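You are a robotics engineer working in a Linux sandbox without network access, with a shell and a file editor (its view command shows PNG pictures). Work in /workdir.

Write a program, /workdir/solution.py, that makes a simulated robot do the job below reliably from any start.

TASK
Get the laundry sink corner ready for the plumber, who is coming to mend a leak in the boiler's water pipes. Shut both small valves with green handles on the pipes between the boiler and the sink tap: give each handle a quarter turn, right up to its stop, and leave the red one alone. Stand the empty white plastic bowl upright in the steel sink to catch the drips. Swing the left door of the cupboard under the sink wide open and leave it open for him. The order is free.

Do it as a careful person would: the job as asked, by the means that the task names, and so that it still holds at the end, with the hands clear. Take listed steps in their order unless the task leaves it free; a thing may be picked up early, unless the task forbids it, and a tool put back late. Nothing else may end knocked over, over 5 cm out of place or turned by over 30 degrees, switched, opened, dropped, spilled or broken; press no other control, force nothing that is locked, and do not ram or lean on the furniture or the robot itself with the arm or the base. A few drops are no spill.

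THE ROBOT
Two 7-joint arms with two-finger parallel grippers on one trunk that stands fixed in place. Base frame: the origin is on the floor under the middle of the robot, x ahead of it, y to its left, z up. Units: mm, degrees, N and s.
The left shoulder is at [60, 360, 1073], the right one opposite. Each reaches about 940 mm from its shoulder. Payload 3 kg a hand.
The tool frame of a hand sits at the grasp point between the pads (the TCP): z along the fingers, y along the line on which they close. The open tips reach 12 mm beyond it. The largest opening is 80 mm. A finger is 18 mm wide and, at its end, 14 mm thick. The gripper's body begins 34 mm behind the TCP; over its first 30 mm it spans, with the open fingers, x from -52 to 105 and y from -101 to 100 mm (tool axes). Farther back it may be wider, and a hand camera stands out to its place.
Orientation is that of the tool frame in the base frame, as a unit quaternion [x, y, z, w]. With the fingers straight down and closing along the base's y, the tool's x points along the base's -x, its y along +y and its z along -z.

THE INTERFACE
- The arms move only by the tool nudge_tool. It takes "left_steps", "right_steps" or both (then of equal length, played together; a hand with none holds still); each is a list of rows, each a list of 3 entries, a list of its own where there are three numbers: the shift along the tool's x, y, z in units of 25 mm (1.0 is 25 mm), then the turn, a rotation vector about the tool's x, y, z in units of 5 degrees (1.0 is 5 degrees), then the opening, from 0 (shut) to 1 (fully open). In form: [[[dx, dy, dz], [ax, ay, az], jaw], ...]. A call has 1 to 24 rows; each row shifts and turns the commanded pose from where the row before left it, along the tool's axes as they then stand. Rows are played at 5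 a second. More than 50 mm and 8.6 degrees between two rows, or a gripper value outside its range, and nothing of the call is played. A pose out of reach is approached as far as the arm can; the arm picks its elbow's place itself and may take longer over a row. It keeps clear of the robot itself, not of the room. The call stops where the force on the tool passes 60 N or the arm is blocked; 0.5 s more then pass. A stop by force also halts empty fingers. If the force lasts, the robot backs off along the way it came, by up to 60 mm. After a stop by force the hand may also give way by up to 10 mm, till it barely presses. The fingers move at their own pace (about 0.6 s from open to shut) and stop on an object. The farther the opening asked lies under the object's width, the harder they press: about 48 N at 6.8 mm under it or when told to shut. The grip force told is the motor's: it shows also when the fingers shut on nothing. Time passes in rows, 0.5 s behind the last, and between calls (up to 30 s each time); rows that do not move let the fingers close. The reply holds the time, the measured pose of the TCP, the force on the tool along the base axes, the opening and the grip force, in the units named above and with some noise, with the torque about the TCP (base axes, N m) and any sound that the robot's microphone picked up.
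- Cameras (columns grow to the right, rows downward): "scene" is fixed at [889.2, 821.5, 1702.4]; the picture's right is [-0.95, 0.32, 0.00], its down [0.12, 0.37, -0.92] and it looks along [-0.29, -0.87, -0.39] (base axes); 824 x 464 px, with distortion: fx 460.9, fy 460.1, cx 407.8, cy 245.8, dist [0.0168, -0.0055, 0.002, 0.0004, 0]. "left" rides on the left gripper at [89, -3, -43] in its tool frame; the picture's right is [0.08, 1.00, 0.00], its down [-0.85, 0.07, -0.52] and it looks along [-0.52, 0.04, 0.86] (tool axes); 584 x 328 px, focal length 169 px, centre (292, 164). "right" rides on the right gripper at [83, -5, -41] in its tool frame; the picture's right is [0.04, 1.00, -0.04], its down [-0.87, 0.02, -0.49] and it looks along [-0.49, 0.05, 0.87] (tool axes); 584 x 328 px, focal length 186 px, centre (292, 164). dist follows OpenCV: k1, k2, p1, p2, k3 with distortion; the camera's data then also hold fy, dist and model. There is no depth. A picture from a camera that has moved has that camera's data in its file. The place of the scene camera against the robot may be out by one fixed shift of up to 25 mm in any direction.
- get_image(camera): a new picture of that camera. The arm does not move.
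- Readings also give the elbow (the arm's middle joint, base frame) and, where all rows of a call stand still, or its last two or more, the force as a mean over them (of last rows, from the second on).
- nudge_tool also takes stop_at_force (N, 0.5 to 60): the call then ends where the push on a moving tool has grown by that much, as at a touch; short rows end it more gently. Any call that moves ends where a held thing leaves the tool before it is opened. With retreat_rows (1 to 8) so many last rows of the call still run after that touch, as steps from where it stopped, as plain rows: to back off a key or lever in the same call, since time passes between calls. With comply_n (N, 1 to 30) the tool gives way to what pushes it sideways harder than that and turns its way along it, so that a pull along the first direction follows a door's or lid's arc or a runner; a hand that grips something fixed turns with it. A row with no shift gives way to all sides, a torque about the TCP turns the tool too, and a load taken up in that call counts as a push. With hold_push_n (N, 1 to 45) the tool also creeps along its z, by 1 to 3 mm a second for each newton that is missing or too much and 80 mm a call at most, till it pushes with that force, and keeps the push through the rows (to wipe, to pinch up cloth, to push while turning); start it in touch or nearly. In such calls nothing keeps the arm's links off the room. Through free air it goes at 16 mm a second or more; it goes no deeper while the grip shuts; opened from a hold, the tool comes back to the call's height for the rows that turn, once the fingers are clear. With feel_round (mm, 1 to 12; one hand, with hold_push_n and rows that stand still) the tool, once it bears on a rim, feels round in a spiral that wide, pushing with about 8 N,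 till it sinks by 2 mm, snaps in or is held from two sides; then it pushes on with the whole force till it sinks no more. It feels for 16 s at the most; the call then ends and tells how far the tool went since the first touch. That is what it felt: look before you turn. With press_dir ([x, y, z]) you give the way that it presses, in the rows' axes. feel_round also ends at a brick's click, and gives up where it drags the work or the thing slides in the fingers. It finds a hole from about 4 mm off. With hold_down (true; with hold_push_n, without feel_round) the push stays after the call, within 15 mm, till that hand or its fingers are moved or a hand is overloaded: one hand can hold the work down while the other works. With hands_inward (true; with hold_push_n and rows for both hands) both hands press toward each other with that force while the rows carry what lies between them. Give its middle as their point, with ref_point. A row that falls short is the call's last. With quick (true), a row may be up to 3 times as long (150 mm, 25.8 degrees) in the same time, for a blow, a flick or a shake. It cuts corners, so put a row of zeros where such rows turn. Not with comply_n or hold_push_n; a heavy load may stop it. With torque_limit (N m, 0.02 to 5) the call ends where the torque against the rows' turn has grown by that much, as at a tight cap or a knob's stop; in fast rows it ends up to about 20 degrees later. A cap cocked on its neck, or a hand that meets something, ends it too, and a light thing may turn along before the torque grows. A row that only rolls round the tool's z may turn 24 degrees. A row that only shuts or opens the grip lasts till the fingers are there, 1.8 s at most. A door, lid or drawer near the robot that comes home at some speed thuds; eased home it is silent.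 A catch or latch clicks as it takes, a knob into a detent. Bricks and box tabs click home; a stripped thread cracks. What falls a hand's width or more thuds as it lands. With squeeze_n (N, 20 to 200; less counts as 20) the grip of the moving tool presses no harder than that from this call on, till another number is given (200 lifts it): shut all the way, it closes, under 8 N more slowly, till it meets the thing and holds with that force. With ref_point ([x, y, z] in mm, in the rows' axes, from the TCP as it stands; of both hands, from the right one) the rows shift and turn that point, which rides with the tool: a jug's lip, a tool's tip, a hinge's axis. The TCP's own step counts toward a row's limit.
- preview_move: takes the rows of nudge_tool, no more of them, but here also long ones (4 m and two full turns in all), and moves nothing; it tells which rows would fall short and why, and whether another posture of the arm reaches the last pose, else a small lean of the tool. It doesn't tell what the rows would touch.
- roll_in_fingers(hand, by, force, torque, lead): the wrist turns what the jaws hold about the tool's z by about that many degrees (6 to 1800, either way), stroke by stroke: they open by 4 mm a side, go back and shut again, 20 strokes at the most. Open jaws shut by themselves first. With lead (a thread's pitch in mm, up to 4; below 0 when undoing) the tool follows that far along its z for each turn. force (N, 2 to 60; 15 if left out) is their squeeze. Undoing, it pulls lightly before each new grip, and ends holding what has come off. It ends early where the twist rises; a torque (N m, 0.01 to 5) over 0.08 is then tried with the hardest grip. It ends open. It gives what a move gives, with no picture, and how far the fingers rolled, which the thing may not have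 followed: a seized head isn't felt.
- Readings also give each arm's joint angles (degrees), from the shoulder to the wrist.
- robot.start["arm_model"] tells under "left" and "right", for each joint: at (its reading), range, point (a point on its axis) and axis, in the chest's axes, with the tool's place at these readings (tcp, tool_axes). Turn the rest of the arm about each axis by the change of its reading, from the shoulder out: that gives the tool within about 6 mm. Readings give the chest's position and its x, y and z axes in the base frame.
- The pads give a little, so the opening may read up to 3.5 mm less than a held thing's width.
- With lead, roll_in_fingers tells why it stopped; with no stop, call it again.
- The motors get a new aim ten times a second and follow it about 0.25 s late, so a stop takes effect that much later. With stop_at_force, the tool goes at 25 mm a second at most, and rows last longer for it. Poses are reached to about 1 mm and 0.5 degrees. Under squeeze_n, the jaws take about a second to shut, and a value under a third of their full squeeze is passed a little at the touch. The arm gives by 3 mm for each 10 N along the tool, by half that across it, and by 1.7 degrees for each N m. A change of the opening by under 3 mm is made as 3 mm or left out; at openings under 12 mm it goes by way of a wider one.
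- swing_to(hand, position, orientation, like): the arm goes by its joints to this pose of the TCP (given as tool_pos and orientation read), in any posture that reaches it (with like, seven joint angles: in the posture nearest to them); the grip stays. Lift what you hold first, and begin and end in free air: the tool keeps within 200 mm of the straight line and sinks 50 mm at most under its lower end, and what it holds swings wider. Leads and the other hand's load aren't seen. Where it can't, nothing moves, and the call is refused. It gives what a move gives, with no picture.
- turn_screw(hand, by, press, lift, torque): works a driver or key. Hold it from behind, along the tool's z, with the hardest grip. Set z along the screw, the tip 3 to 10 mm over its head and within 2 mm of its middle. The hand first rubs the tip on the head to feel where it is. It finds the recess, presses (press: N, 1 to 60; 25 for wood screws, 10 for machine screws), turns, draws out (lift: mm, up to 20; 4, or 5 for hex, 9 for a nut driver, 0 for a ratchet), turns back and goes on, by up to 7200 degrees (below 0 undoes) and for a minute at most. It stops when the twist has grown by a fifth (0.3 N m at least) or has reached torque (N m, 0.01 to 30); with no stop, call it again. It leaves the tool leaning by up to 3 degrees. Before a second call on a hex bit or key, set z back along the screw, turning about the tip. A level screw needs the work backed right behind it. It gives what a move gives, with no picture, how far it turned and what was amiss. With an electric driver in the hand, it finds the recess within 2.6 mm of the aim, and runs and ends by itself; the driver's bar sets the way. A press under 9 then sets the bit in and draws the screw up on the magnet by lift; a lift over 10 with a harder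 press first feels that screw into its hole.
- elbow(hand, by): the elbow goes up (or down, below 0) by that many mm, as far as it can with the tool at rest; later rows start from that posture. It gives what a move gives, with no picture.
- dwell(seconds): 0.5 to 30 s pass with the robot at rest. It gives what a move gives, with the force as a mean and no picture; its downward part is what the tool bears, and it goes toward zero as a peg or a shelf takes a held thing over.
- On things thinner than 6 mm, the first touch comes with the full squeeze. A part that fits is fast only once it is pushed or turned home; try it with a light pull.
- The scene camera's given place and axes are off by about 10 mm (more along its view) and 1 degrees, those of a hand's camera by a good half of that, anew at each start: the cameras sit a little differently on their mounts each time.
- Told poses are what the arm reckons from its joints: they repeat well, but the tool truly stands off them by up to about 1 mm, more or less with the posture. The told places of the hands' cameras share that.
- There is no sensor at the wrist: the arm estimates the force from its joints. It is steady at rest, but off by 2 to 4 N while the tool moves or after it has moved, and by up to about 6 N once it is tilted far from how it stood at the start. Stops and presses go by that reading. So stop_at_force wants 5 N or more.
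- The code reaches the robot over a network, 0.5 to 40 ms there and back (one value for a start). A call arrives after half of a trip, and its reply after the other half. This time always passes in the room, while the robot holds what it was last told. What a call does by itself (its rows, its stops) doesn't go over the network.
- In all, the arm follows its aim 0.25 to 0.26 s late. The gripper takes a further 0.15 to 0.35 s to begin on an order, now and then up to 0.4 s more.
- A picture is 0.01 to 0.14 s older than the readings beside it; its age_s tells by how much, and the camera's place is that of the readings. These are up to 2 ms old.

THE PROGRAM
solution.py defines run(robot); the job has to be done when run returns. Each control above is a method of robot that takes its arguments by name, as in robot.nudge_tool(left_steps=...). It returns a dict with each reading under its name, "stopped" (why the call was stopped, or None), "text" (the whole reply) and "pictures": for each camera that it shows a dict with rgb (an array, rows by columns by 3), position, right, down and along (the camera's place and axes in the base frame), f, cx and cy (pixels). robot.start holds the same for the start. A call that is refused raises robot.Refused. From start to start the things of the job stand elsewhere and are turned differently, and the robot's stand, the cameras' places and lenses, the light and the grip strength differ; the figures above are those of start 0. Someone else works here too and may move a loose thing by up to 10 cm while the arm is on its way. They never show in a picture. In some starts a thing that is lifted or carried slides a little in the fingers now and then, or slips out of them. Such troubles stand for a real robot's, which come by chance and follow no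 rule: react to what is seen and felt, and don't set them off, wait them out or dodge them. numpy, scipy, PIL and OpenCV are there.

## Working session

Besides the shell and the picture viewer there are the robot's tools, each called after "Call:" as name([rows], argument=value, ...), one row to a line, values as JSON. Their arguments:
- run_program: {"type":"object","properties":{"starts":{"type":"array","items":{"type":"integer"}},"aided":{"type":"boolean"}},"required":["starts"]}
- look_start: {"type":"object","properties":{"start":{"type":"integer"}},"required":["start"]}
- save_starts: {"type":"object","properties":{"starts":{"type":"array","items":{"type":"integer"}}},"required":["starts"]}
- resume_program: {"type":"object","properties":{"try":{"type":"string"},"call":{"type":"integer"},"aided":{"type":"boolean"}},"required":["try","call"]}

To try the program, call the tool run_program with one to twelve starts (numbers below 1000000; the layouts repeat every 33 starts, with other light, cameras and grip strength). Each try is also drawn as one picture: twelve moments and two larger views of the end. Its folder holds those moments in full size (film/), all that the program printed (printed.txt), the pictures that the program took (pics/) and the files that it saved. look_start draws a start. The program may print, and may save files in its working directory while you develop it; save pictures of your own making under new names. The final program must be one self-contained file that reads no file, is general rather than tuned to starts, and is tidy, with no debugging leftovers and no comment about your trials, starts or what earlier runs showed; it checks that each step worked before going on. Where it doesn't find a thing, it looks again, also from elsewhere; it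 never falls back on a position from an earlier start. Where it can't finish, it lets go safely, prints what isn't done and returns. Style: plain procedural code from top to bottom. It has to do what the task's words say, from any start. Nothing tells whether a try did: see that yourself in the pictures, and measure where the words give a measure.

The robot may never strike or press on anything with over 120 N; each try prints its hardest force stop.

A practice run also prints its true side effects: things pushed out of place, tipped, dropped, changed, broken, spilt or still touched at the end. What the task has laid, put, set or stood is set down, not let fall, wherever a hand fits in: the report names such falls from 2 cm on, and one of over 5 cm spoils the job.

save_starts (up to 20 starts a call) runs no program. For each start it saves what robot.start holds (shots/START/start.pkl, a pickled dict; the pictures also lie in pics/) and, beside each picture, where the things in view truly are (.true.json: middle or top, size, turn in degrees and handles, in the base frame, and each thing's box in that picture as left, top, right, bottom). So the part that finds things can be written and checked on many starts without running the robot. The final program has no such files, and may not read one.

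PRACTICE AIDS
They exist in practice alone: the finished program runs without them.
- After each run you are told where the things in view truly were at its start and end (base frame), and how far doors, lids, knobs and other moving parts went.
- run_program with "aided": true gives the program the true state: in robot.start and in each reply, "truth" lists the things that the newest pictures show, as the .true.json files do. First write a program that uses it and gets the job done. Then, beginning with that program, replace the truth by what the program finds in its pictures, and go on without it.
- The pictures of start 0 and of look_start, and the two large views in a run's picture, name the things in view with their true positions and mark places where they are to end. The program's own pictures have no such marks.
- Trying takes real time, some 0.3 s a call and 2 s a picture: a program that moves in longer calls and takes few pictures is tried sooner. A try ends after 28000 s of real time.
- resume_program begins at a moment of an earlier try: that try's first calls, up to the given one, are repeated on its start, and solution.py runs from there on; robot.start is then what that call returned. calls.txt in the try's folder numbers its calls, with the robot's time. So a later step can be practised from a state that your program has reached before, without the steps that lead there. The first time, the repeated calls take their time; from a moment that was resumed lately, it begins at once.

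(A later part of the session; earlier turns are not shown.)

```bash
cd /workdir && cat src/10_head.py src/20_geom.py src/30_plan.py src/40_move.py
```

```text
"""Make the laundry sink corner ready for the plumber.

The sink is found by its outline in a hand camera. That gives the corner's frame: origin on
the floor under the drain, x towards the back wall, y to the left, z up, times a measured
scale. The valves, the bowl and the door handle are then each measured from close by.
The valves come first, because the boiler goes on filling for as long as both are open.
Units are mm and degrees; a pose is a pair of a position and a rotation matrix.
"""
import itertools

import cv2
import numpy as np
from scipy.ndimage import maximum_filter1d
from scipy.spatial.transform import Rotation

HANDS = ("right", "left")
OTHER = {"left": "right", "right": "left"}
X, Y, UP = np.eye(3)

# The make of the furniture, in the corner's frame.
SINK_TOP, SINK_FLOOR, DRAIN, WORKTOP = 895.0, 739.0, 735.0, 899.0
VALVES = {"filling valve": {"at": (176, -53, 1349), "axis": (0.8, -0.6, 0), "length": 46},
          "cold inlet valve": {"at": (162, -118, 1384), "axis": (1, 0, 0), "length": 33}}
HINGE = np.array([-255.0, 303.0, 0.0])
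DOOR_HANDLE = np.array([-283.0, 22.0, 725.0])
DOOR_WIDTH, DOOR_THICKNESS, DOOR_TOP = 325.0, 18.0, 865.0
DOOR_AJAR, DOOR_WIDE = 21.0, 100.0
BOWL_RADIUS, BOWL_HEIGHT, BOWL_FLARE = 90.0, 65.0, 11.0

# Obstacles as blocks (two corners) and rods (two ends and a radius; below 0 for the cord, which gives).
ROOM_BLOCKS = [((-255, -520, 0), (375, 312, 735)),      # cupboard up to the sink's floor
               ((-255, -520, 735), (-162, 312, 895)),   # the four walls of the sink
               ((162, -520, 735), (375, 312, 895)),
               ((-255, -520, 735), (375, -236, 895)),
               ((-255, 236, 735), (375, 312, 895)),
               ((-275, -520, 868), (-200, 312, 895)),   # its front board
               ((-288, -78, 660), (-255, -66, 795)),    # handle of the right door
               ((-275, 312, 0), (375, 1600, 899)),      # worktop
               ((-310, 325, 0), (0, 1600, 850)),        # washing machine, its dial and its door
               ((-340, 440, 700), (0, 1600, 850)),
               ((-370, 400, 0), (0, 1600, 660)),
               ((-50, 340, 899), (375, 1600, 1300)),    # bottles and pots
               ((245, -520, 895), (600, 1600, 2600)),   # back wall with its taps and pipes
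               ((-3000, -900, 0), (600, -505, 2600)),   # side wall
               ((115, -520, 0), (375, -365, 2600)),     # pillar
               ((0, -520, 1080), (115, -440, 2600)),    # sockets
               ((-340, -520, 1550), (-240, -400, 2600)),  # can on the side wall
               ((0, -280, 1660), (375, 200, 2600))]     # boiler
ROOM_RODS = [((207, -88, 1230), (207, -88, 1660), 18), ((212, -125, 1384), (212, -191, 1384), 18),
             ((210, -80, 1224), (108, -76, 1131), 25), ((208, -186, 1220), (208, -186, 1050), 40),
             ((158, -72, 1700), (192, -18, 1442), 12), ((192, -18, 1442), (216, 39, 1391), 10),
             ((64, -424, 1296), (110, -280, 1280), 12), ((119, -255, 1310), (120, -228, 1394), -5),
             ((120, -228, 1394), (156, -205, 1436), -5), ((156, -205, 1436), (191, -74, 1457), -5)]
DOOR_BLOCKS = [((-255, -22, 100), (-237, 303, 865)), ((-286, 17, 695), (-255, 27, 745))]
BASE = {"origin": np.zeros(3), "axes": np.eye(3), "scale": 1.0}
STAND_FRONT = 160.0
ROBOT_BLOCKS = [((-400, -490, 0), (STAND_FRONT, 490, 740)), ((-220, -50, 0), (-110, 50, 1500)),
                ((-270, -90, 1460), (0, 90, 1610))]

# Balls round an arm: at a joint, so far along one joint's axis, so far along another's, radius.
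ARM_BALLS = np.array([(1, 1, -270, 2, 0, 90), (1, 1, -150, 2, 0, 80), (1, 1, 0, 2, 70, 65), (1, 1, 0, 2, -70, 65),
                      (1, 3, 120, 2, 0, 80), (1, 3, 230, 2, 0, 70),
                      (4, 3, 0, 4, 55, 62), (4, 3, 0, 4, -55, 62),
                      (5, 5, -290, 6, 0, 68), (5, 5, -210, 6, 10, 65), (5, 5, -110, 6, 70, 45),
                      (5, 5, 0, 6, 75, 58), (5, 5, 0, 6, 0, 56)], float)
FIXED_BALLS = 4
HAND_BALLS = np.array([(0, 0, -220, 56), (0, 0, -150, 50), (0, 55, -125, 36), (0, -55, -125, 36),
                       (0, 25, -68, 36), (0, -25, -68, 36), (0, 70, -72, 35), (0, -70, -72, 35),
                       (0, 84, -52, 23), (0, -84, -52, 23), (-34, 0, -55, 25), (55, 0, -85, 24),
                       (98, 0, -60, 22)], float)
FINGER_BALLS = np.array([(0, -8, -8, 22), (0, 8, -8, 22)], float)
NOTHING = np.zeros((0, 4))
PAD_TWIST = 7.0  # how far the pads twist on a handle that stands at its stop


# ---------------------------------------------------------------- geometry

def unit(v):
    v = np.asarray(v, float)
    return v / (np.linalg.norm(v, axis=-1, keepdims=True) + 1e-12)


def turn(axis, degrees):
    return Rotation.from_rotvec(unit(axis) * np.radians(degrees)).as_matrix()


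def axes_from(z, x):
    """The tool axes with the fingers along z and the camera's side as near to x as can be."""
    z = unit(z)
    x = unit(x - z * np.dot(x, z))
    return np.column_stack([x, np.cross(z, x), z])


def rotation_vectors(matrices):
    return Rotation.from_matrix(matrices).as_rotvec()


def to_base(room, points):
    return np.asarray(points, float) @ room["axes"].T * room["scale"] + room["origin"]


def to_room(room, points):
    return (np.asarray(points, float) - room["origin"]) @ room["axes"] / room["scale"]


def grid(*values):
    return np.array(list(itertools.product(*values)), float)


# ---------------------------------------------------------------- the arms and what is in their way

def make_arm(start, hand):
    model, chest = start["arm_model"][hand], np.array(start["chest axes"])
    points = np.vstack([model["point"], model["tcp"]]) @ chest + start["chest position"]
    axes = unit(model["axis"]) @ chest
    low, high = np.array(model["range"]).T
    return {"at": np.array(model["at"]), "low": low, "high": high, "axes": axes, "shoulder": points[0],
            "links": np.diff(points, axis=0), "tool": (np.array(model["tool_axes"]) @ chest).T,
            "cross": np.array([np.cross(np.eye(3), axis) for axis in axes]),
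            "side": 1 if hand == "right" else -1}


def chain(arm, joints):
    """For many postures: a point on each joint's axis, these axes, the TCP and the tool axes."""
    angles = np.radians(np.reshape(joints, (-1, 7)) - arm["at"])[..., None, None]
    turns = np.eye(3) + np.sin(angles) * arm["cross"] + (1 - np.cos(angles)) * (arm["cross"] @ arm["cross"])
    for j in range(1, 7):
        turns[:, j] = turns[:, j - 1] @ turns[:, j]
    links = np.einsum("njab,jb->nja", turns, arm["links"])
    ends = arm["shoulder"] + np.cumsum(links, axis=1)
    return ends - links, np.einsum("njab,jb->nja", turns, arm["axes"]), ends[:, 6], turns[:, 6] @ arm["tool"]


def solve(arm, joints, positions, tools, rounds):
    """Postures near these for many poses; also which were reached, and how far from singular."""
    for _ in range(rounds):
        points, axes, tcp, tool = chain(arm, joints)
        error = np.hstack([(positions - tcp) / 300, rotation_vectors(tools @ tool.transpose(0, 2, 1))])
        rates = np.concatenate([np.cross(axes, tcp[:, None] - points) / 300, axes], axis=2)
        square = rates.transpose(0, 2, 1) @ rates
        step = np.degrees(rates @ np.linalg.solve(square + 0.003 * np.eye(6), error[..., None]))[..., 0]
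        step *= 25 / np.maximum(25, np.abs(step).max(1, keepdims=True))
        joints = np.clip(joints + step, arm["low"], arm["high"])
    return joints, np.linalg.norm(error, axis=1) < 0.004, np.sqrt(np.abs(np.linalg.eigvalsh(square)[:, 0]))


def arm_balls(arm, joints, in_hand):
    """Centres and radii of balls that cover the arm, the hand and what is given in tool axes."""
    points, axes, tcp, tool = chain(arm, joints)
    joint, first, second = ARM_BALLS[:, [0, 1, 3]].astype(int).T - 1
    offsets = axes[:, first] * ARM_BALLS[:, 2:3] + axes[:, second] * ARM_BALLS[:, 4:5]
    on_arm = points[:, joint] + arm["side"] * offsets
    balls = np.vstack([HAND_BALLS, in_hand])
    on_hand = tcp[:, None] + balls[:, :3] @ tool.transpose(0, 2, 1)
    return np.concatenate([on_arm, on_hand], axis=1), np.append(ARM_BALLS[:, 5], balls[:, 3])


def rod(start, end, radius):
    """An obstacle is a box with rounded edges: centre, axes, half sizes and radius."""
    return ((start + end) / 2, axes_from(end - start, (0.6, 0.7, 0.4)),
            np.linalg.norm(end - start) / 2 * UP, radius)


def block(room, low, high):
    return to_base(room, np.add(low, high) / 2), room["axes"], np.subtract(high, low) / 2 * room["scale"], 0


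def door_frame(room, angle):
    """The corner's frame, carried along by the door as it opens."""
    return {"origin": to_base(room, HINGE - turn(UP, -angle) @ HINGE),
            "axes": room["axes"] @ turn(UP, -angle), "scale": room["scale"]}


def obstacles(job, hand, door, bowl):
    """All that a hand's arm has to keep off, with the door at that angle and the bowl, if given."""
    room, other = job["room"], OTHER[hand]
    points, axes, tcp, tool = (part[0] for part in chain(job["arms"][other], joints_of(job, other)))
    things = [block(BASE, low, high) for low, high in ROBOT_BLOCKS]
    things += [rod(points[0] - 300 * UP, points[0], 80), rod(points[0], points[2], 75),
               rod(points[0] - 70 * axes[1], points[0] + 70 * axes[1], 65),
               rod(points[3], points[5], 115), rod(tcp - 220 * tool[:, 2], tcp - 70 * tool[:, 2], 110)]
    if room:
        things += [block(room, low, high) for low, high in ROOM_BLOCKS]
        things += [rod(*to_base(room, (start, end)), radius) for start, end, radius in ROOM_RODS]
        things += [block(door_frame(room, door), low, high) for low, high in DOOR_BLOCKS]
    if bowl:
        half = BOWL_HEIGHT * room["scale"] / 2
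        things.append((bowl["rim"] - half * UP, room["axes"], (bowl["radius"] - half) * (X + Y), half))
    return [np.array(part, np.float32) for part in zip(*things)]


def clearances(arm, joints, things, in_hand):
    """For many postures: the least gap round the arm, and that round the hand."""
    centres, radii = arm_balls(arm, joints, in_hand)
    middles, axes, halves, rounding = things
    flat, outside = centres.reshape(-1, 3).astype(np.float32), 0
    for k in range(3):
        local = flat @ axes[:, :, k].T - (middles * axes[:, :, k]).sum(1)
        outside = outside + np.maximum(np.abs(local) - halves[:, k], 0) ** 2
    gaps = (np.sqrt(outside) - rounding).min(1).reshape(-1, len(radii)) - radii
    trunk, hand = np.nonzero(ARM_BALLS[:, 0] == 1)[0], len(ARM_BALLS)
    own = (np.linalg.norm(centres[:, hand:, None] - centres[:, None, trunk], axis=3) - radii[trunk]).min(2)
    return np.column_stack([gaps[:, FIXED_BALLS:hand].min(1), np.minimum(gaps[:, hand:], own - radii[hand:]).min(1)])


def plan_strokes(job, hand, strokes, tries=1000, doors=None):
    """Rank the ways to run strokes, each a cost and a list of poses, best first.

    A way is a cost, a stroke's number and the posture to begin it in. It costs more the nearer
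    the arm comes to obstacles, joint limits and singular postures, and the farther off it begins.
    Where the strokes move the door, doors gives its angle at each pose.
    """
    arm, now = job["arms"][hand], joints_of(job, hand)
    positions = np.array([[pose[0] for pose in poses] for _, poses in strokes])
    tools = np.array([[pose[1] for pose in poses] for _, poses in strokes])
    in_reach = np.linalg.norm(positions - 207 * tools[..., 2] - arm["shoulder"], axis=2).max(1) < 805
    which = np.nonzero(in_reach)[0].repeat(1 + tries // max(1, in_reach.sum()))
    joints = job["random"].uniform(arm["low"], arm["high"], (len(which), 7))
    joints += (now - joints) * job["random"].uniform(0, 1, (len(which), 1))
    margins, first = np.ones((len(which), 4)), None
    for k in range(positions.shape[1]):
        if not len(which):
            return []
        joints, reached, freedom = solve(arm, joints, positions[which, k], tools[which, k], 6 if k else 18)
        first = first if k else joints
        things = obstacles(job, hand, doors[k] if doors else job["door"], None)
        slack = np.minimum(joints - arm["low"], arm["high"] - joints).min(1)
        margins = np.minimum(margins, np.column_stack([reached * slack / 20, (freedom - 0.06) / 0.14,
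                                                       clearances(arm, joints, things, NOTHING) / (35, 15)]))
        good = margins.min(1) > 0
        which, joints, first, margins = which[good], joints[good], first[good], margins[good]
    costs = np.array([cost for cost, _ in strokes])[which] + ((1 - margins) ** 2).sum(1)
    costs += np.linalg.norm(first - now, axis=1) / 500
    return [(costs[n], which[n], first[n]) for n in np.argsort(costs)]


def plan_route(job, hand, goal):
    """Postures that lead to goal on free straight lines in joint space, or None.

    Random trees grow from both ends till they meet. Near an end that is itself close to
    something, and when the search drags on, a smaller gap will do.
    """
    arm, random, things = job["arms"][hand], job["random"], obstacles(job, hand, job["door"], job["bowl"])
    fingers = FINGER_BALLS + np.outer((-1, 1), (0, job["reading"][hand + "_finger_gap"] / 2, 0, 0))
    ends = np.array([joints_of(job, hand), goal])
    at_ends = clearances(arm, ends, things, fingers).min(1)

    def free(starts, stops, wanted):
        postures = np.linspace(starts, stops, int(np.abs(stops - starts).max() / 2) + 2)
        from_ends = np.abs(postures[:, :, None] - ends).max(3)
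        needed = np.minimum(wanted, (at_ends - 3 + 0.3 * from_ends).min(2))
        return (clearances(arm, postures, things, fingers).min(1).reshape(needed.shape) > needed).all(0)

    if free(ends[:1], ends[1:], 25)[0]:
        return [goal]
    trees = [[[ends[0]]], [[ends[1]]]]
    for attempt in range(300):
        own, other, wanted = trees[attempt % 2], trees[1 - attempt % 2], max(12, 25 - attempt / 8)
        paths = [own[n] for n in random.integers(len(own), size=12)]
        tips, far_tips = np.array([path[-1] for path in paths]), np.array([path[-1] for path in other])
        steps = ((far_tips[0] - tips) / 2 + random.normal(0, 30, tips.shape)) * random.uniform(0.1, 1, (12, 1))
        grown = np.clip(tips + steps, arm["low"] + 5, arm["high"] - 5)
        for n in np.nonzero(free(tips, grown, wanted))[0]:
            own.append(paths[n] + [grown[n]])
            nearest = np.linalg.norm(far_tips - grown[n], axis=1).argmin()
            if free(grown[n:n + 1], far_tips[nearest], wanted)[0]:
                path, route = np.array(own[-1] + other[nearest][::-1])[::1 - 2 * (attempt % 2)], []
                while len(path) > 1:
                    path = path[max(np.nonzero(free(path[0], path, wanted))[0].max(initial=0), 1):]
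                    route.append(path[0])
                return route
    return None


# ---------------------------------------------------------------- moves

def pose_of(job, hand):
    reading = job["reading"]
    return (np.array(reading[hand + "_tool_pos"]),
            Rotation.from_quat(reading[hand + "_orientation"]).as_matrix())


def joints_of(job, hand):
    return np.array(job["reading"][hand + "_joint angles"], float)


def backed_off(pose, distance):
    return pose[0] - distance * pose[1][:, 2], pose[1]


def is_at(job, hand, pose):
    position, axes = pose_of(job, hand)
    return np.linalg.norm(position - pose[0]) < 8 and np.linalg.norm(rotation_vectors(axes.T @ pose[1])) < 0.07


def nudge(job, hand, rows, **options):
    job["reading"] = job["robot"].nudge_tool(**{hand + "_steps": rows}, **options)
    return not job["reading"]["stopped"]


def follow(job, hand, poses, mm=25, degrees=6, jaw=None, **options):
    """Move the tool through poses on straight lines, at most so far a row. True if it arrived."""
    if jaw is not None:
        job["jaw"][hand] = jaw
    (position, axes), rows, passed = pose_of(job, hand), [], []
    for goal, goal_axes in poses:
        shift, rotation = goal - position, np.degrees(rotation_vectors(axes.T @ goal_axes))
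        count = int(max(np.linalg.norm(shift) / mm, np.linalg.norm(rotation) / degrees)) + 1
        for _ in range(count):
            rows.append([(shift @ axes / count / 25).tolist(), (rotation / count / 5).tolist(), job["jaw"][hand]])
            position = position + shift / count
            axes = axes @ turn(rotation, np.linalg.norm(rotation) / count)
            passed.append((position, axes))
    return all(nudge(job, hand, rows[first:first + 24], **options) and is_at(job, hand, passed[:first + 24][-1])
               for first in range(0, len(rows), 24))


def set_jaw(job, hand, jaw, **options):
    """Open or shut the fingers where the hand stands; gives the gap that they come to."""
    job["jaw"][hand] = jaw
    nudge(job, hand, [[[0, 0, 0], [0, 0, 0], jaw]], **options)
    return job["reading"][hand + "_finger_gap"]


def roll(job, hand, angle, **options):
    position, axes = pose_of(job, hand)
    return follow(job, hand, [(position, axes @ turn(UP, angle))], **options)


def let_go(job, hand, jaw, distance):
    """Open the fingers, then draw back along them."""
    set_jaw(job, hand, jaw)
    follow(job, hand, [backed_off(pose_of(job, hand), distance)])


def swing(job, hand, goal):
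    """Go to a posture in swings short enough to stay on the line in joint space."""
    stride = 24
    for _ in range(30):
        now = joints_of(job, hand)
        count = np.ceil(np.abs(goal - now).max() / stride)
        posture = now + (goal - now) / max(1, count)
        _, _, tcp, tool = chain(job["arms"][hand], posture)
        try:
            job["reading"] = job["robot"].swing_to(hand=hand, position=tcp[0].tolist(), like=posture.tolist(),
                                                   orientation=Rotation.from_matrix(tool[0]).as_quat().tolist())
        except job["robot"].Refused:
            stride /= 2
            if stride < 5:
                return False
            continue
        if job["reading"]["stopped"] or np.abs(joints_of(job, hand) - posture).max() > 15:
            return False
        if count <= 1:
            return True
    return False


def glide(job, hand, route):
    """Take the tool along a route in quick rows; the arm then picks its elbow itself."""
    postures = [np.linspace(start, end, int(np.abs(end - start).max() / 9) + 2)[1:]
                for start, end in zip([joints_of(job, hand)] + route, route)]
    _, _, tcp, tool = chain(job["arms"][hand], np.vstack(postures))
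    return follow(job, hand, zip(tcp, tool), mm=75, degrees=20, quick=True)


def begin_stroke(job, hand, ways, hurry=False):
    """Bring the arm to the start of the best of these ways that it can get to; gives its stroke's number."""
    for _, number, posture in ways[:10]:
        routes = list(itertools.takewhile(bool, (plan_route(job, hand, posture) for _ in range(4))))
        if routes:
            route = min(routes, key=lambda r: np.linalg.norm(np.diff([joints_of(job, hand)] + r, axis=0), axis=1).sum())
            if glide(job, hand, route) if hurry else all(swing(job, hand, goal) for goal in route):
                return number
    return None


def begin_with_best_hand(job, strokes, tries=1000, doors=None, most=np.inf):
    """Bring the best hand to the start of one of these strokes, at no cost over most; gives hand and number."""
    ways = {hand: [way for way in plan_strokes(job, hand, strokes, tries, doors) if way[0] < most] for hand in HANDS}
    for hand in sorted((hand for hand in HANDS if ways[hand]), key=lambda hand: ways[hand][0][0]):
        number = begin_stroke(job, hand, ways[hand])
        if number is not None:
            return hand, number
        park(job)
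    return None, None


def park(job):
    """Put each hand high in front of its own shoulder, its camera facing the cupboard."""
    for hand in HANDS:
        shoulder = job["arms"][hand]["shoulder"]
        rest = shoulder + (250, np.sign(shoulder[1]) * 50, 300)
        if np.linalg.norm(pose_of(job, hand)[0] - rest) > 20:
            facing = axes_from(-UP, rest - to_base(job["room"], HINGE))
            strokes = [(abs(aside) / 100, [(rest, turn(UP, aside) @ facing)]) for aside in (-30, 0, 30)]
            begin_stroke(job, hand, plan_strokes(job, hand, strokes))
```

```bash
cd /workdir && cat src/50_vision.py src/60_find.py
```

```text
# ---------------------------------------------------------------- pictures

def project(view, points):
    """Pixel places of points in a hand camera; those behind it fall far outside the picture."""
    local = (points - view["position"]) @ view["axes"]
    return local[..., :2] * (view["f"] / np.maximum(local[..., 2:], 1e-3)) + view["centre"]


def sight_lines(view, pixels):
    flat = (np.asarray(pixels, float) - view["centre"]) / view["f"]
    return unit(flat @ view["axes"][:, :2].T + view["axes"][:, 2])


def make_view(picture, shift):
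    """A picture with its camera, moved by shift, and the field of its edge directions."""
    rgb = np.ascontiguousarray(picture["rgb"], np.uint8)
    f, centre = float(picture["f"]), np.array([picture["cx"], picture["cy"]]) - 0.5
    if picture.get("dist") is not None:
        lens = np.array([[f, 0, centre[0]], [0, picture["fy"], centre[1]], [0, 0, 1]])
        plain = np.array([[f, 0, centre[0]], [0, f, centre[1]], [0, 0, 1]])
        rgb = cv2.undistort(rgb, lens, np.array(picture["dist"], float), None, plain)
    grey = cv2.GaussianBlur(cv2.cvtColor(rgb.astype(np.float32), cv2.COLOR_RGB2GRAY), (0, 0), 0.8)
    gx, gy = cv2.Sobel(grey, -1, 1, 0) / 8, cv2.Sobel(grey, -1, 0, 1) / 8
    size = np.sqrt(gx * gx + gy * gy + 9)
    gx, gy = gx / size, gy / size
    return {"rgb": rgb, "f": f, "centre": centre, "position": np.array(picture["position"]) + shift,
            "axes": np.column_stack([picture["right"], picture["down"], picture["along"]]),
            "edges": cv2.merge([gx, gy, gx * gx - gy * gy, 2 * gx * gy])}


def edge_support(view, outline, blur):
    """How well the picture bears out each point of each of many outlines, from about -1 to 1.

    An outline holds points, the direction of the edge at each, and the direction towards its
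    brighter side, which is zero where either side may be the brighter one.
    """
    points, along, brighter = outline
    pixels = project(view, points)
    du, dv = np.moveaxis(project(view, points + along) - pixels, -1, 0)
    bu, bv = np.moveaxis(project(view, points + brighter) - pixels, -1, 0)
    length = np.hypot(du, dv) + 1e-9
    nu, nv = dv / length, -du / length
    side = np.sign(bu * nu + bv * nv)
    field = cv2.GaussianBlur(view["edges"], (0, 0), blur)
    e = cv2.remap(field, np.clip(pixels, -9, 9999).astype(np.float32), None, cv2.INTER_LINEAR)
    signed = side * (e[..., 0] * nu + e[..., 1] * nv)
    unsigned = e[..., 2] * (nu * nu - nv * nv) + e[..., 3] * 2 * nu * nv
    return (signed + unsigned) / (1 + np.abs(side))


def fit_outline(views, outline_of, guesses, step, blur, keep=6, doubt=0):
    """The parameters whose outline fits the views best, and its support, found coarse to fine.

    With doubt, parameters lose support by the square of their distance from zero.
    """
    def support(tries, width):
        outline = outline_of(tries)
        seen = np.mean([edge_support(view, outline, width).mean(1) for view in views], axis=0)
        return seen - doubt * (tries ** 2).sum(1)

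    step = np.array(step, float)
    scores, best = support(guesses, blur), []
    for _ in range(keep):
        best.append(guesses[np.argmax(scores)])
        scores[(np.abs(guesses - best[-1]) <= 1.01 * step).all(1)] = -1
    best, around = np.array(best), grid(*[(0, -1, 1)] * len(step))
    for shrink in (0.6, 0.5, 0.4, 0.3, 0.25, 0.2, 0.15, 0.1, 0.1, 0.06, 0.06):
        tries = best[:, None] + around * step * shrink
        scores = support(tries.reshape(-1, len(step)), max(0.7, blur * shrink)).reshape(keep, -1)
        best = tries[np.arange(keep), scores.argmax(1)]
    return best[scores.max(1).argmax()], scores.max()


def straight_edge(start, end, count, brighter=(0, 0, 0)):
    points = np.linspace(start, end, count)
    return np.stack(np.broadcast_arrays(points, unit(np.subtract(end, start)), brighter))


def round_edge(centre, radius, first, last, count, brighter_outside=0):
    angle = np.radians(np.linspace(first, last, count))[:, None]
    outward = np.cos(angle) * X + np.sin(angle) * Y
    return np.stack([centre + radius * outward, np.cross(UP, outward), brighter_outside * outward])


def camera_shift(job, hand):
    """How far a hand's camera sits off its told place (tool axes), from its view of the pads."""
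    (position, axes), reading = pose_of(job, hand), job["reading"]
    inner = reading[hand + "_finger_gap"] / 2
    outer, edges = inner + 9, []
    for side in (-1, 1):
        edges += [straight_edge((9, side * outer, -3), (9, side * outer, 9), 6, side * Y),
                  straight_edge((9, side * (inner + 1), 11), (9, side * (outer - 1), 11), 4, UP),
                  straight_edge((7, side * outer, -5), (-7, side * outer, -5), 6, -UP)]
    points, along, brighter = np.concatenate(edges, axis=1) @ axes.T
    span = np.arange(-15, 16, 2.5)
    shift, support = fit_outline([make_view(reading["pictures"][hand], 0)],
                                 lambda s: (position + points - (s @ axes.T)[:, None], along, brighter),
                                 grid(span, span, span), (2.5, 2.5, 2.5), 2.0, keep=3)
    return shift, support


def sink_edges():
    top = SINK_TOP
    edges = [straight_edge((-275, -340, top), (-275, 290, top), 7),
             straight_edge((-205, -330, top), (-205, 270, top), 10, -X),
             straight_edge((218, -290, top), (218, 260, top), 6),
             straight_edge((-250, -362, top), (80, -364, top), 6, Y),
             straight_edge((-250, 312, top), (250, 312, top), 8),
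             round_edge((0, 0, DRAIN), 48, 0, 315, 8)]
    for side in (-1, 1):
        edges += [straight_edge((side * 168, -140, top), (side * 168, 140, top), 5),
                  straight_edge((-70, side * 243, top), (70, side * 243, top), 4, side * Y)]
    for quarter, (x, y) in enumerate(((1, 1), (-1, 1), (-1, -1), (1, -1))):
        edges.append(round_edge((90 * x, 165 * y, top), 75, 90 * quarter + 15, 90 * quarter + 75, 3, 1))
    return np.concatenate(edges, axis=1)


def wall_directions(view):
    """The likeliest turns of the room, from the level edges that the picture shows."""
    gx, gy = view["edges"][..., 0], view["edges"][..., 1]
    even = cv2.GaussianBlur(view["edges"][..., 2:].copy(), (0, 0), 2.0)
    rows, columns = np.nonzero((np.linalg.norm(even, axis=2) > 0.3) & (np.hypot(gx, gy) > 0.6))
    across = 0.5 * np.arctan2(even[rows, columns, 1], even[rows, columns, 0])
    pixels = np.column_stack([columns, rows])
    onward = pixels + np.column_stack([-np.sin(across), np.cos(across)])
    normals = np.cross(sight_lines(view, pixels), sight_lines(view, onward))
    votes = np.bincount(np.round(np.degrees(np.arctan2(normals[:, 1], normals[:, 0]))).astype(int) % 90,
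                        minlength=90)
    votes = 2 * votes + np.roll(votes, 1) + np.roll(votes, -1)
    peaks = votes * (votes >= np.max([np.roll(votes, k) for k in range(-3, 4)], axis=0))
    return (np.argsort(-peaks)[:2] + 67) % 90 - 67


def sink_in_view(view):
    """The corner's frame by one picture, and how well the picture supports it."""
    edges = sink_edges()

    def outline_of(tries):
        turns = Rotation.from_rotvec(np.radians(tries[:, 2:3]) * UP).as_matrix()
        points, along, brighter = edges[:, None] @ turns.transpose(0, 2, 1)
        return points * tries[:, 3, None, None] + origin_of(tries)[:, None], along, brighter

    def origin_of(tries):
        height = view["position"][2] - SINK_TOP * tries[:, 3:]
        return np.pad(view["position"][:2] + tries[:, :2] * height, ((0, 0), (0, 1)))

    guesses = grid(np.arange(0, 1.3, 0.035), np.arange(-1.1, 0.8, 0.035), wall_directions(view),
                   np.arange(0.9, 1.11, 0.04))
    origins = origin_of(guesses)
    in_reach = (np.linalg.norm(origins, axis=1) > 600) & (np.linalg.norm(origins, axis=1) < 1050)
    guesses = guesses[in_reach & (origins[:, 0] > 350) & (origins[:, 1] < 50)]
    best, support = fit_outline([view], outline_of, guesses, (0.035, 0.035, 2.5, 0.04), 2.5)
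    return {"origin": origin_of(best[None])[0], "axes": turn(UP, best[2]), "scale": best[3]}, support



def green_patches(view):
    """The pixels of each patch that has the green of the valve handles, whatever the colour cast or glare."""
    rgb, patches = view["rgb"].astype(np.float32) + 1, []
    sample = rgb[::8, ::8].reshape(-1, 3)
    hsv = cv2.cvtColor(rgb / np.median(sample / sample[:, 1:2], axis=0), cv2.COLOR_RGB2HSV)
    for saturation in (0.35, 0.2):
        mask = cv2.inRange(hsv, (95, saturation, 15), (152, 1, 999))
        count, labels = cv2.connectedComponents(cv2.morphologyEx(mask, cv2.MORPH_OPEN, np.ones((3, 3))))
        pixels, labels = np.argwhere(labels)[:, ::-1], labels[labels > 0]
        patches += [pixels[labels == n] for n in range(1, count)]
    return [patch for patch in patches if len(patch) > 40]


def valve_shape(view, room, valve, centre, turned):
    """The picture that a valve's wing and stem would give, turned so far from open."""
    axes = axes_from(room["axes"] @ valve["axis"], UP) @ turn(UP, turned) * room["scale"]
    shape, half = np.zeros(view["rgb"].shape[:2], np.uint8), valve["length"] / 2
    for corners in (grid((-half, half), (-3.5, 3.5), (-6, 8)), grid((-4.5, 4.5), (-4.5, 4.5), (8, 23))):
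        pixels = np.clip(project(view, centre + corners @ axes.T), -999, 1999)
        cv2.fillConvexPoly(shape, cv2.convexHull(np.int32(16 * pixels)), 1, shift=4)
    return shape


def sight_valve(view, room, valve, centre):
    """Find a valve that is about at centre: the camera's place, the line to it and its turn; or None."""
    patches, best, sighting = green_patches(view), 0.4, None
    pixels_per_mm = view["f"] / np.linalg.norm(centre - view["position"])
    for turned in range(0, 91, 10):
        shape = valve_shape(view, room, valve, centre, turned)
        drawn = np.argwhere(shape)[:, ::-1]
        for patch in patches if len(drawn) else []:
            offset = patch.mean(0) - drawn.mean(0)
            columns, rows = np.clip(np.round(patch - offset).astype(int), 0, np.array(shape.shape[::-1]) - 1).T
            shared = shape[rows, columns].sum()
            match = shared / (len(patch) + len(drawn) - shared) - (np.linalg.norm(offset) / pixels_per_mm / 60) ** 2
            if match > best:
                best, sighting = match, (view["position"], sight_lines(view, project(view, centre) + offset), turned)
    return sighting


def meeting_point(sightings, expected):
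    """The point nearest to these sight lines; along them, the expected place has a say."""
    weights, target = np.eye(3) / 7 ** 2, expected / 7 ** 2
    for position, line, _ in sightings:
        across = (np.eye(3) - np.outer(line, line)) / (np.linalg.norm(expected - position) / 120) ** 2
        weights, target = weights + across, target + across @ position
    return np.linalg.solve(weights, target)


def bowl_in_view(view, room, rim, leeway):
    """The upright bowl, by its rim at that height and within leeway of that place; or None."""
    ring, (x, y, height) = round_edge((0, 0, 0), 1, 0, 352.5, 48), to_room(room, rim)

    def outline_of(tries):
        centres = np.column_stack([tries[:, :2], np.full(len(tries), height)])
        return to_base(room, centres[:, None] + tries[:, 2, None, None] * ring[0]), ring[1] @ room["axes"].T, 0

    span = np.arange(-leeway, leeway + 1, 5)
    guesses = grid(x + span, y + span, BOWL_RADIUS + np.array((-3, 3)))
    (x, y, radius), support = fit_outline([view], outline_of, guesses, (5, 5, 4), 2.0)
    return {"rim": to_base(room, (x, y, height)), "radius": radius * room["scale"]} if support > 0.42 else None


def handle_in_views(views, room):
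    """Where the shut left door's handle is, by both handles and the gap between them; or None."""
    t, eye = np.linspace(-1, 1, 13)[:, None], to_room(room, views[-1]["position"])
    bow, slope = DOOR_HANDLE + 56 * t * UP + (14 * t ** 2 + 8 * t ** 4) * X, unit(56 * UP + (28 * t + 32 * t ** 3) * X)
    gap, edges = DOOR_HANDLE + 100 * t * UP + (29, -48, 0), []
    for middle, along, half in ((bow, slope, 4.8), (bow - 96.5 * Y, slope, 4.8), (gap, UP, 3.5)):
        across = unit(np.cross(along, middle - eye))
        edges += [np.stack(np.broadcast_arrays(middle + side * half * across, along, side * across))
                  for side in (-1, 1)]
    points, along, brighter = np.concatenate(edges, axis=1)
    span = np.arange(-21, 22, 3)
    offset, support = fit_outline(views, lambda tries: (to_base(room, points + tries[:, None]),
                                                        along @ room["axes"].T, brighter @ room["axes"].T),
                                  grid(span, span, span), (3, 3, 3), 1.4, doubt=0.0006)
    return to_base(room, DOOR_HANDLE + offset) if support > 0.25 else None


def door_outline(view, room, angle):
    """The left door's top edge and free edge, each on the side that stands out from this view."""
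    frame = door_frame(room, angle)
    eye = to_room(frame, view["position"]) - HINGE
    top = DOOR_THICKNESS * (eye[0] < DOOR_THICKNESS / 2)
    free = top if eye[1] < -DOOR_WIDTH else DOOR_THICKNESS - top
    points, along, _ = np.hstack([straight_edge((top, -70, DOOR_TOP), (top, 10 - DOOR_WIDTH, DOOR_TOP), 20),
                                  straight_edge((free, -DOOR_WIDTH, 500), (free, -DOOR_WIDTH, DOOR_TOP), 12)])
    return to_base(frame, HINGE + points), along @ frame["axes"].T, np.zeros_like(along)


def door_in_views(views, room):
    """The left door's angle if it is seen to stand well out from the cupboard's front, else None."""
    angles, support = np.arange(40, 108, 0.5), 0
    for view in views:
        outlines = np.swapaxes([door_outline(view, room, angle) for angle in angles], 0, 1)
        support = support + maximum_filter1d(edge_support(view, outlines, 1.0).mean(1), 9) / len(views)
    return angles[support > 0.9 * support.max()].mean() if support.max() > 0.22 else None
```

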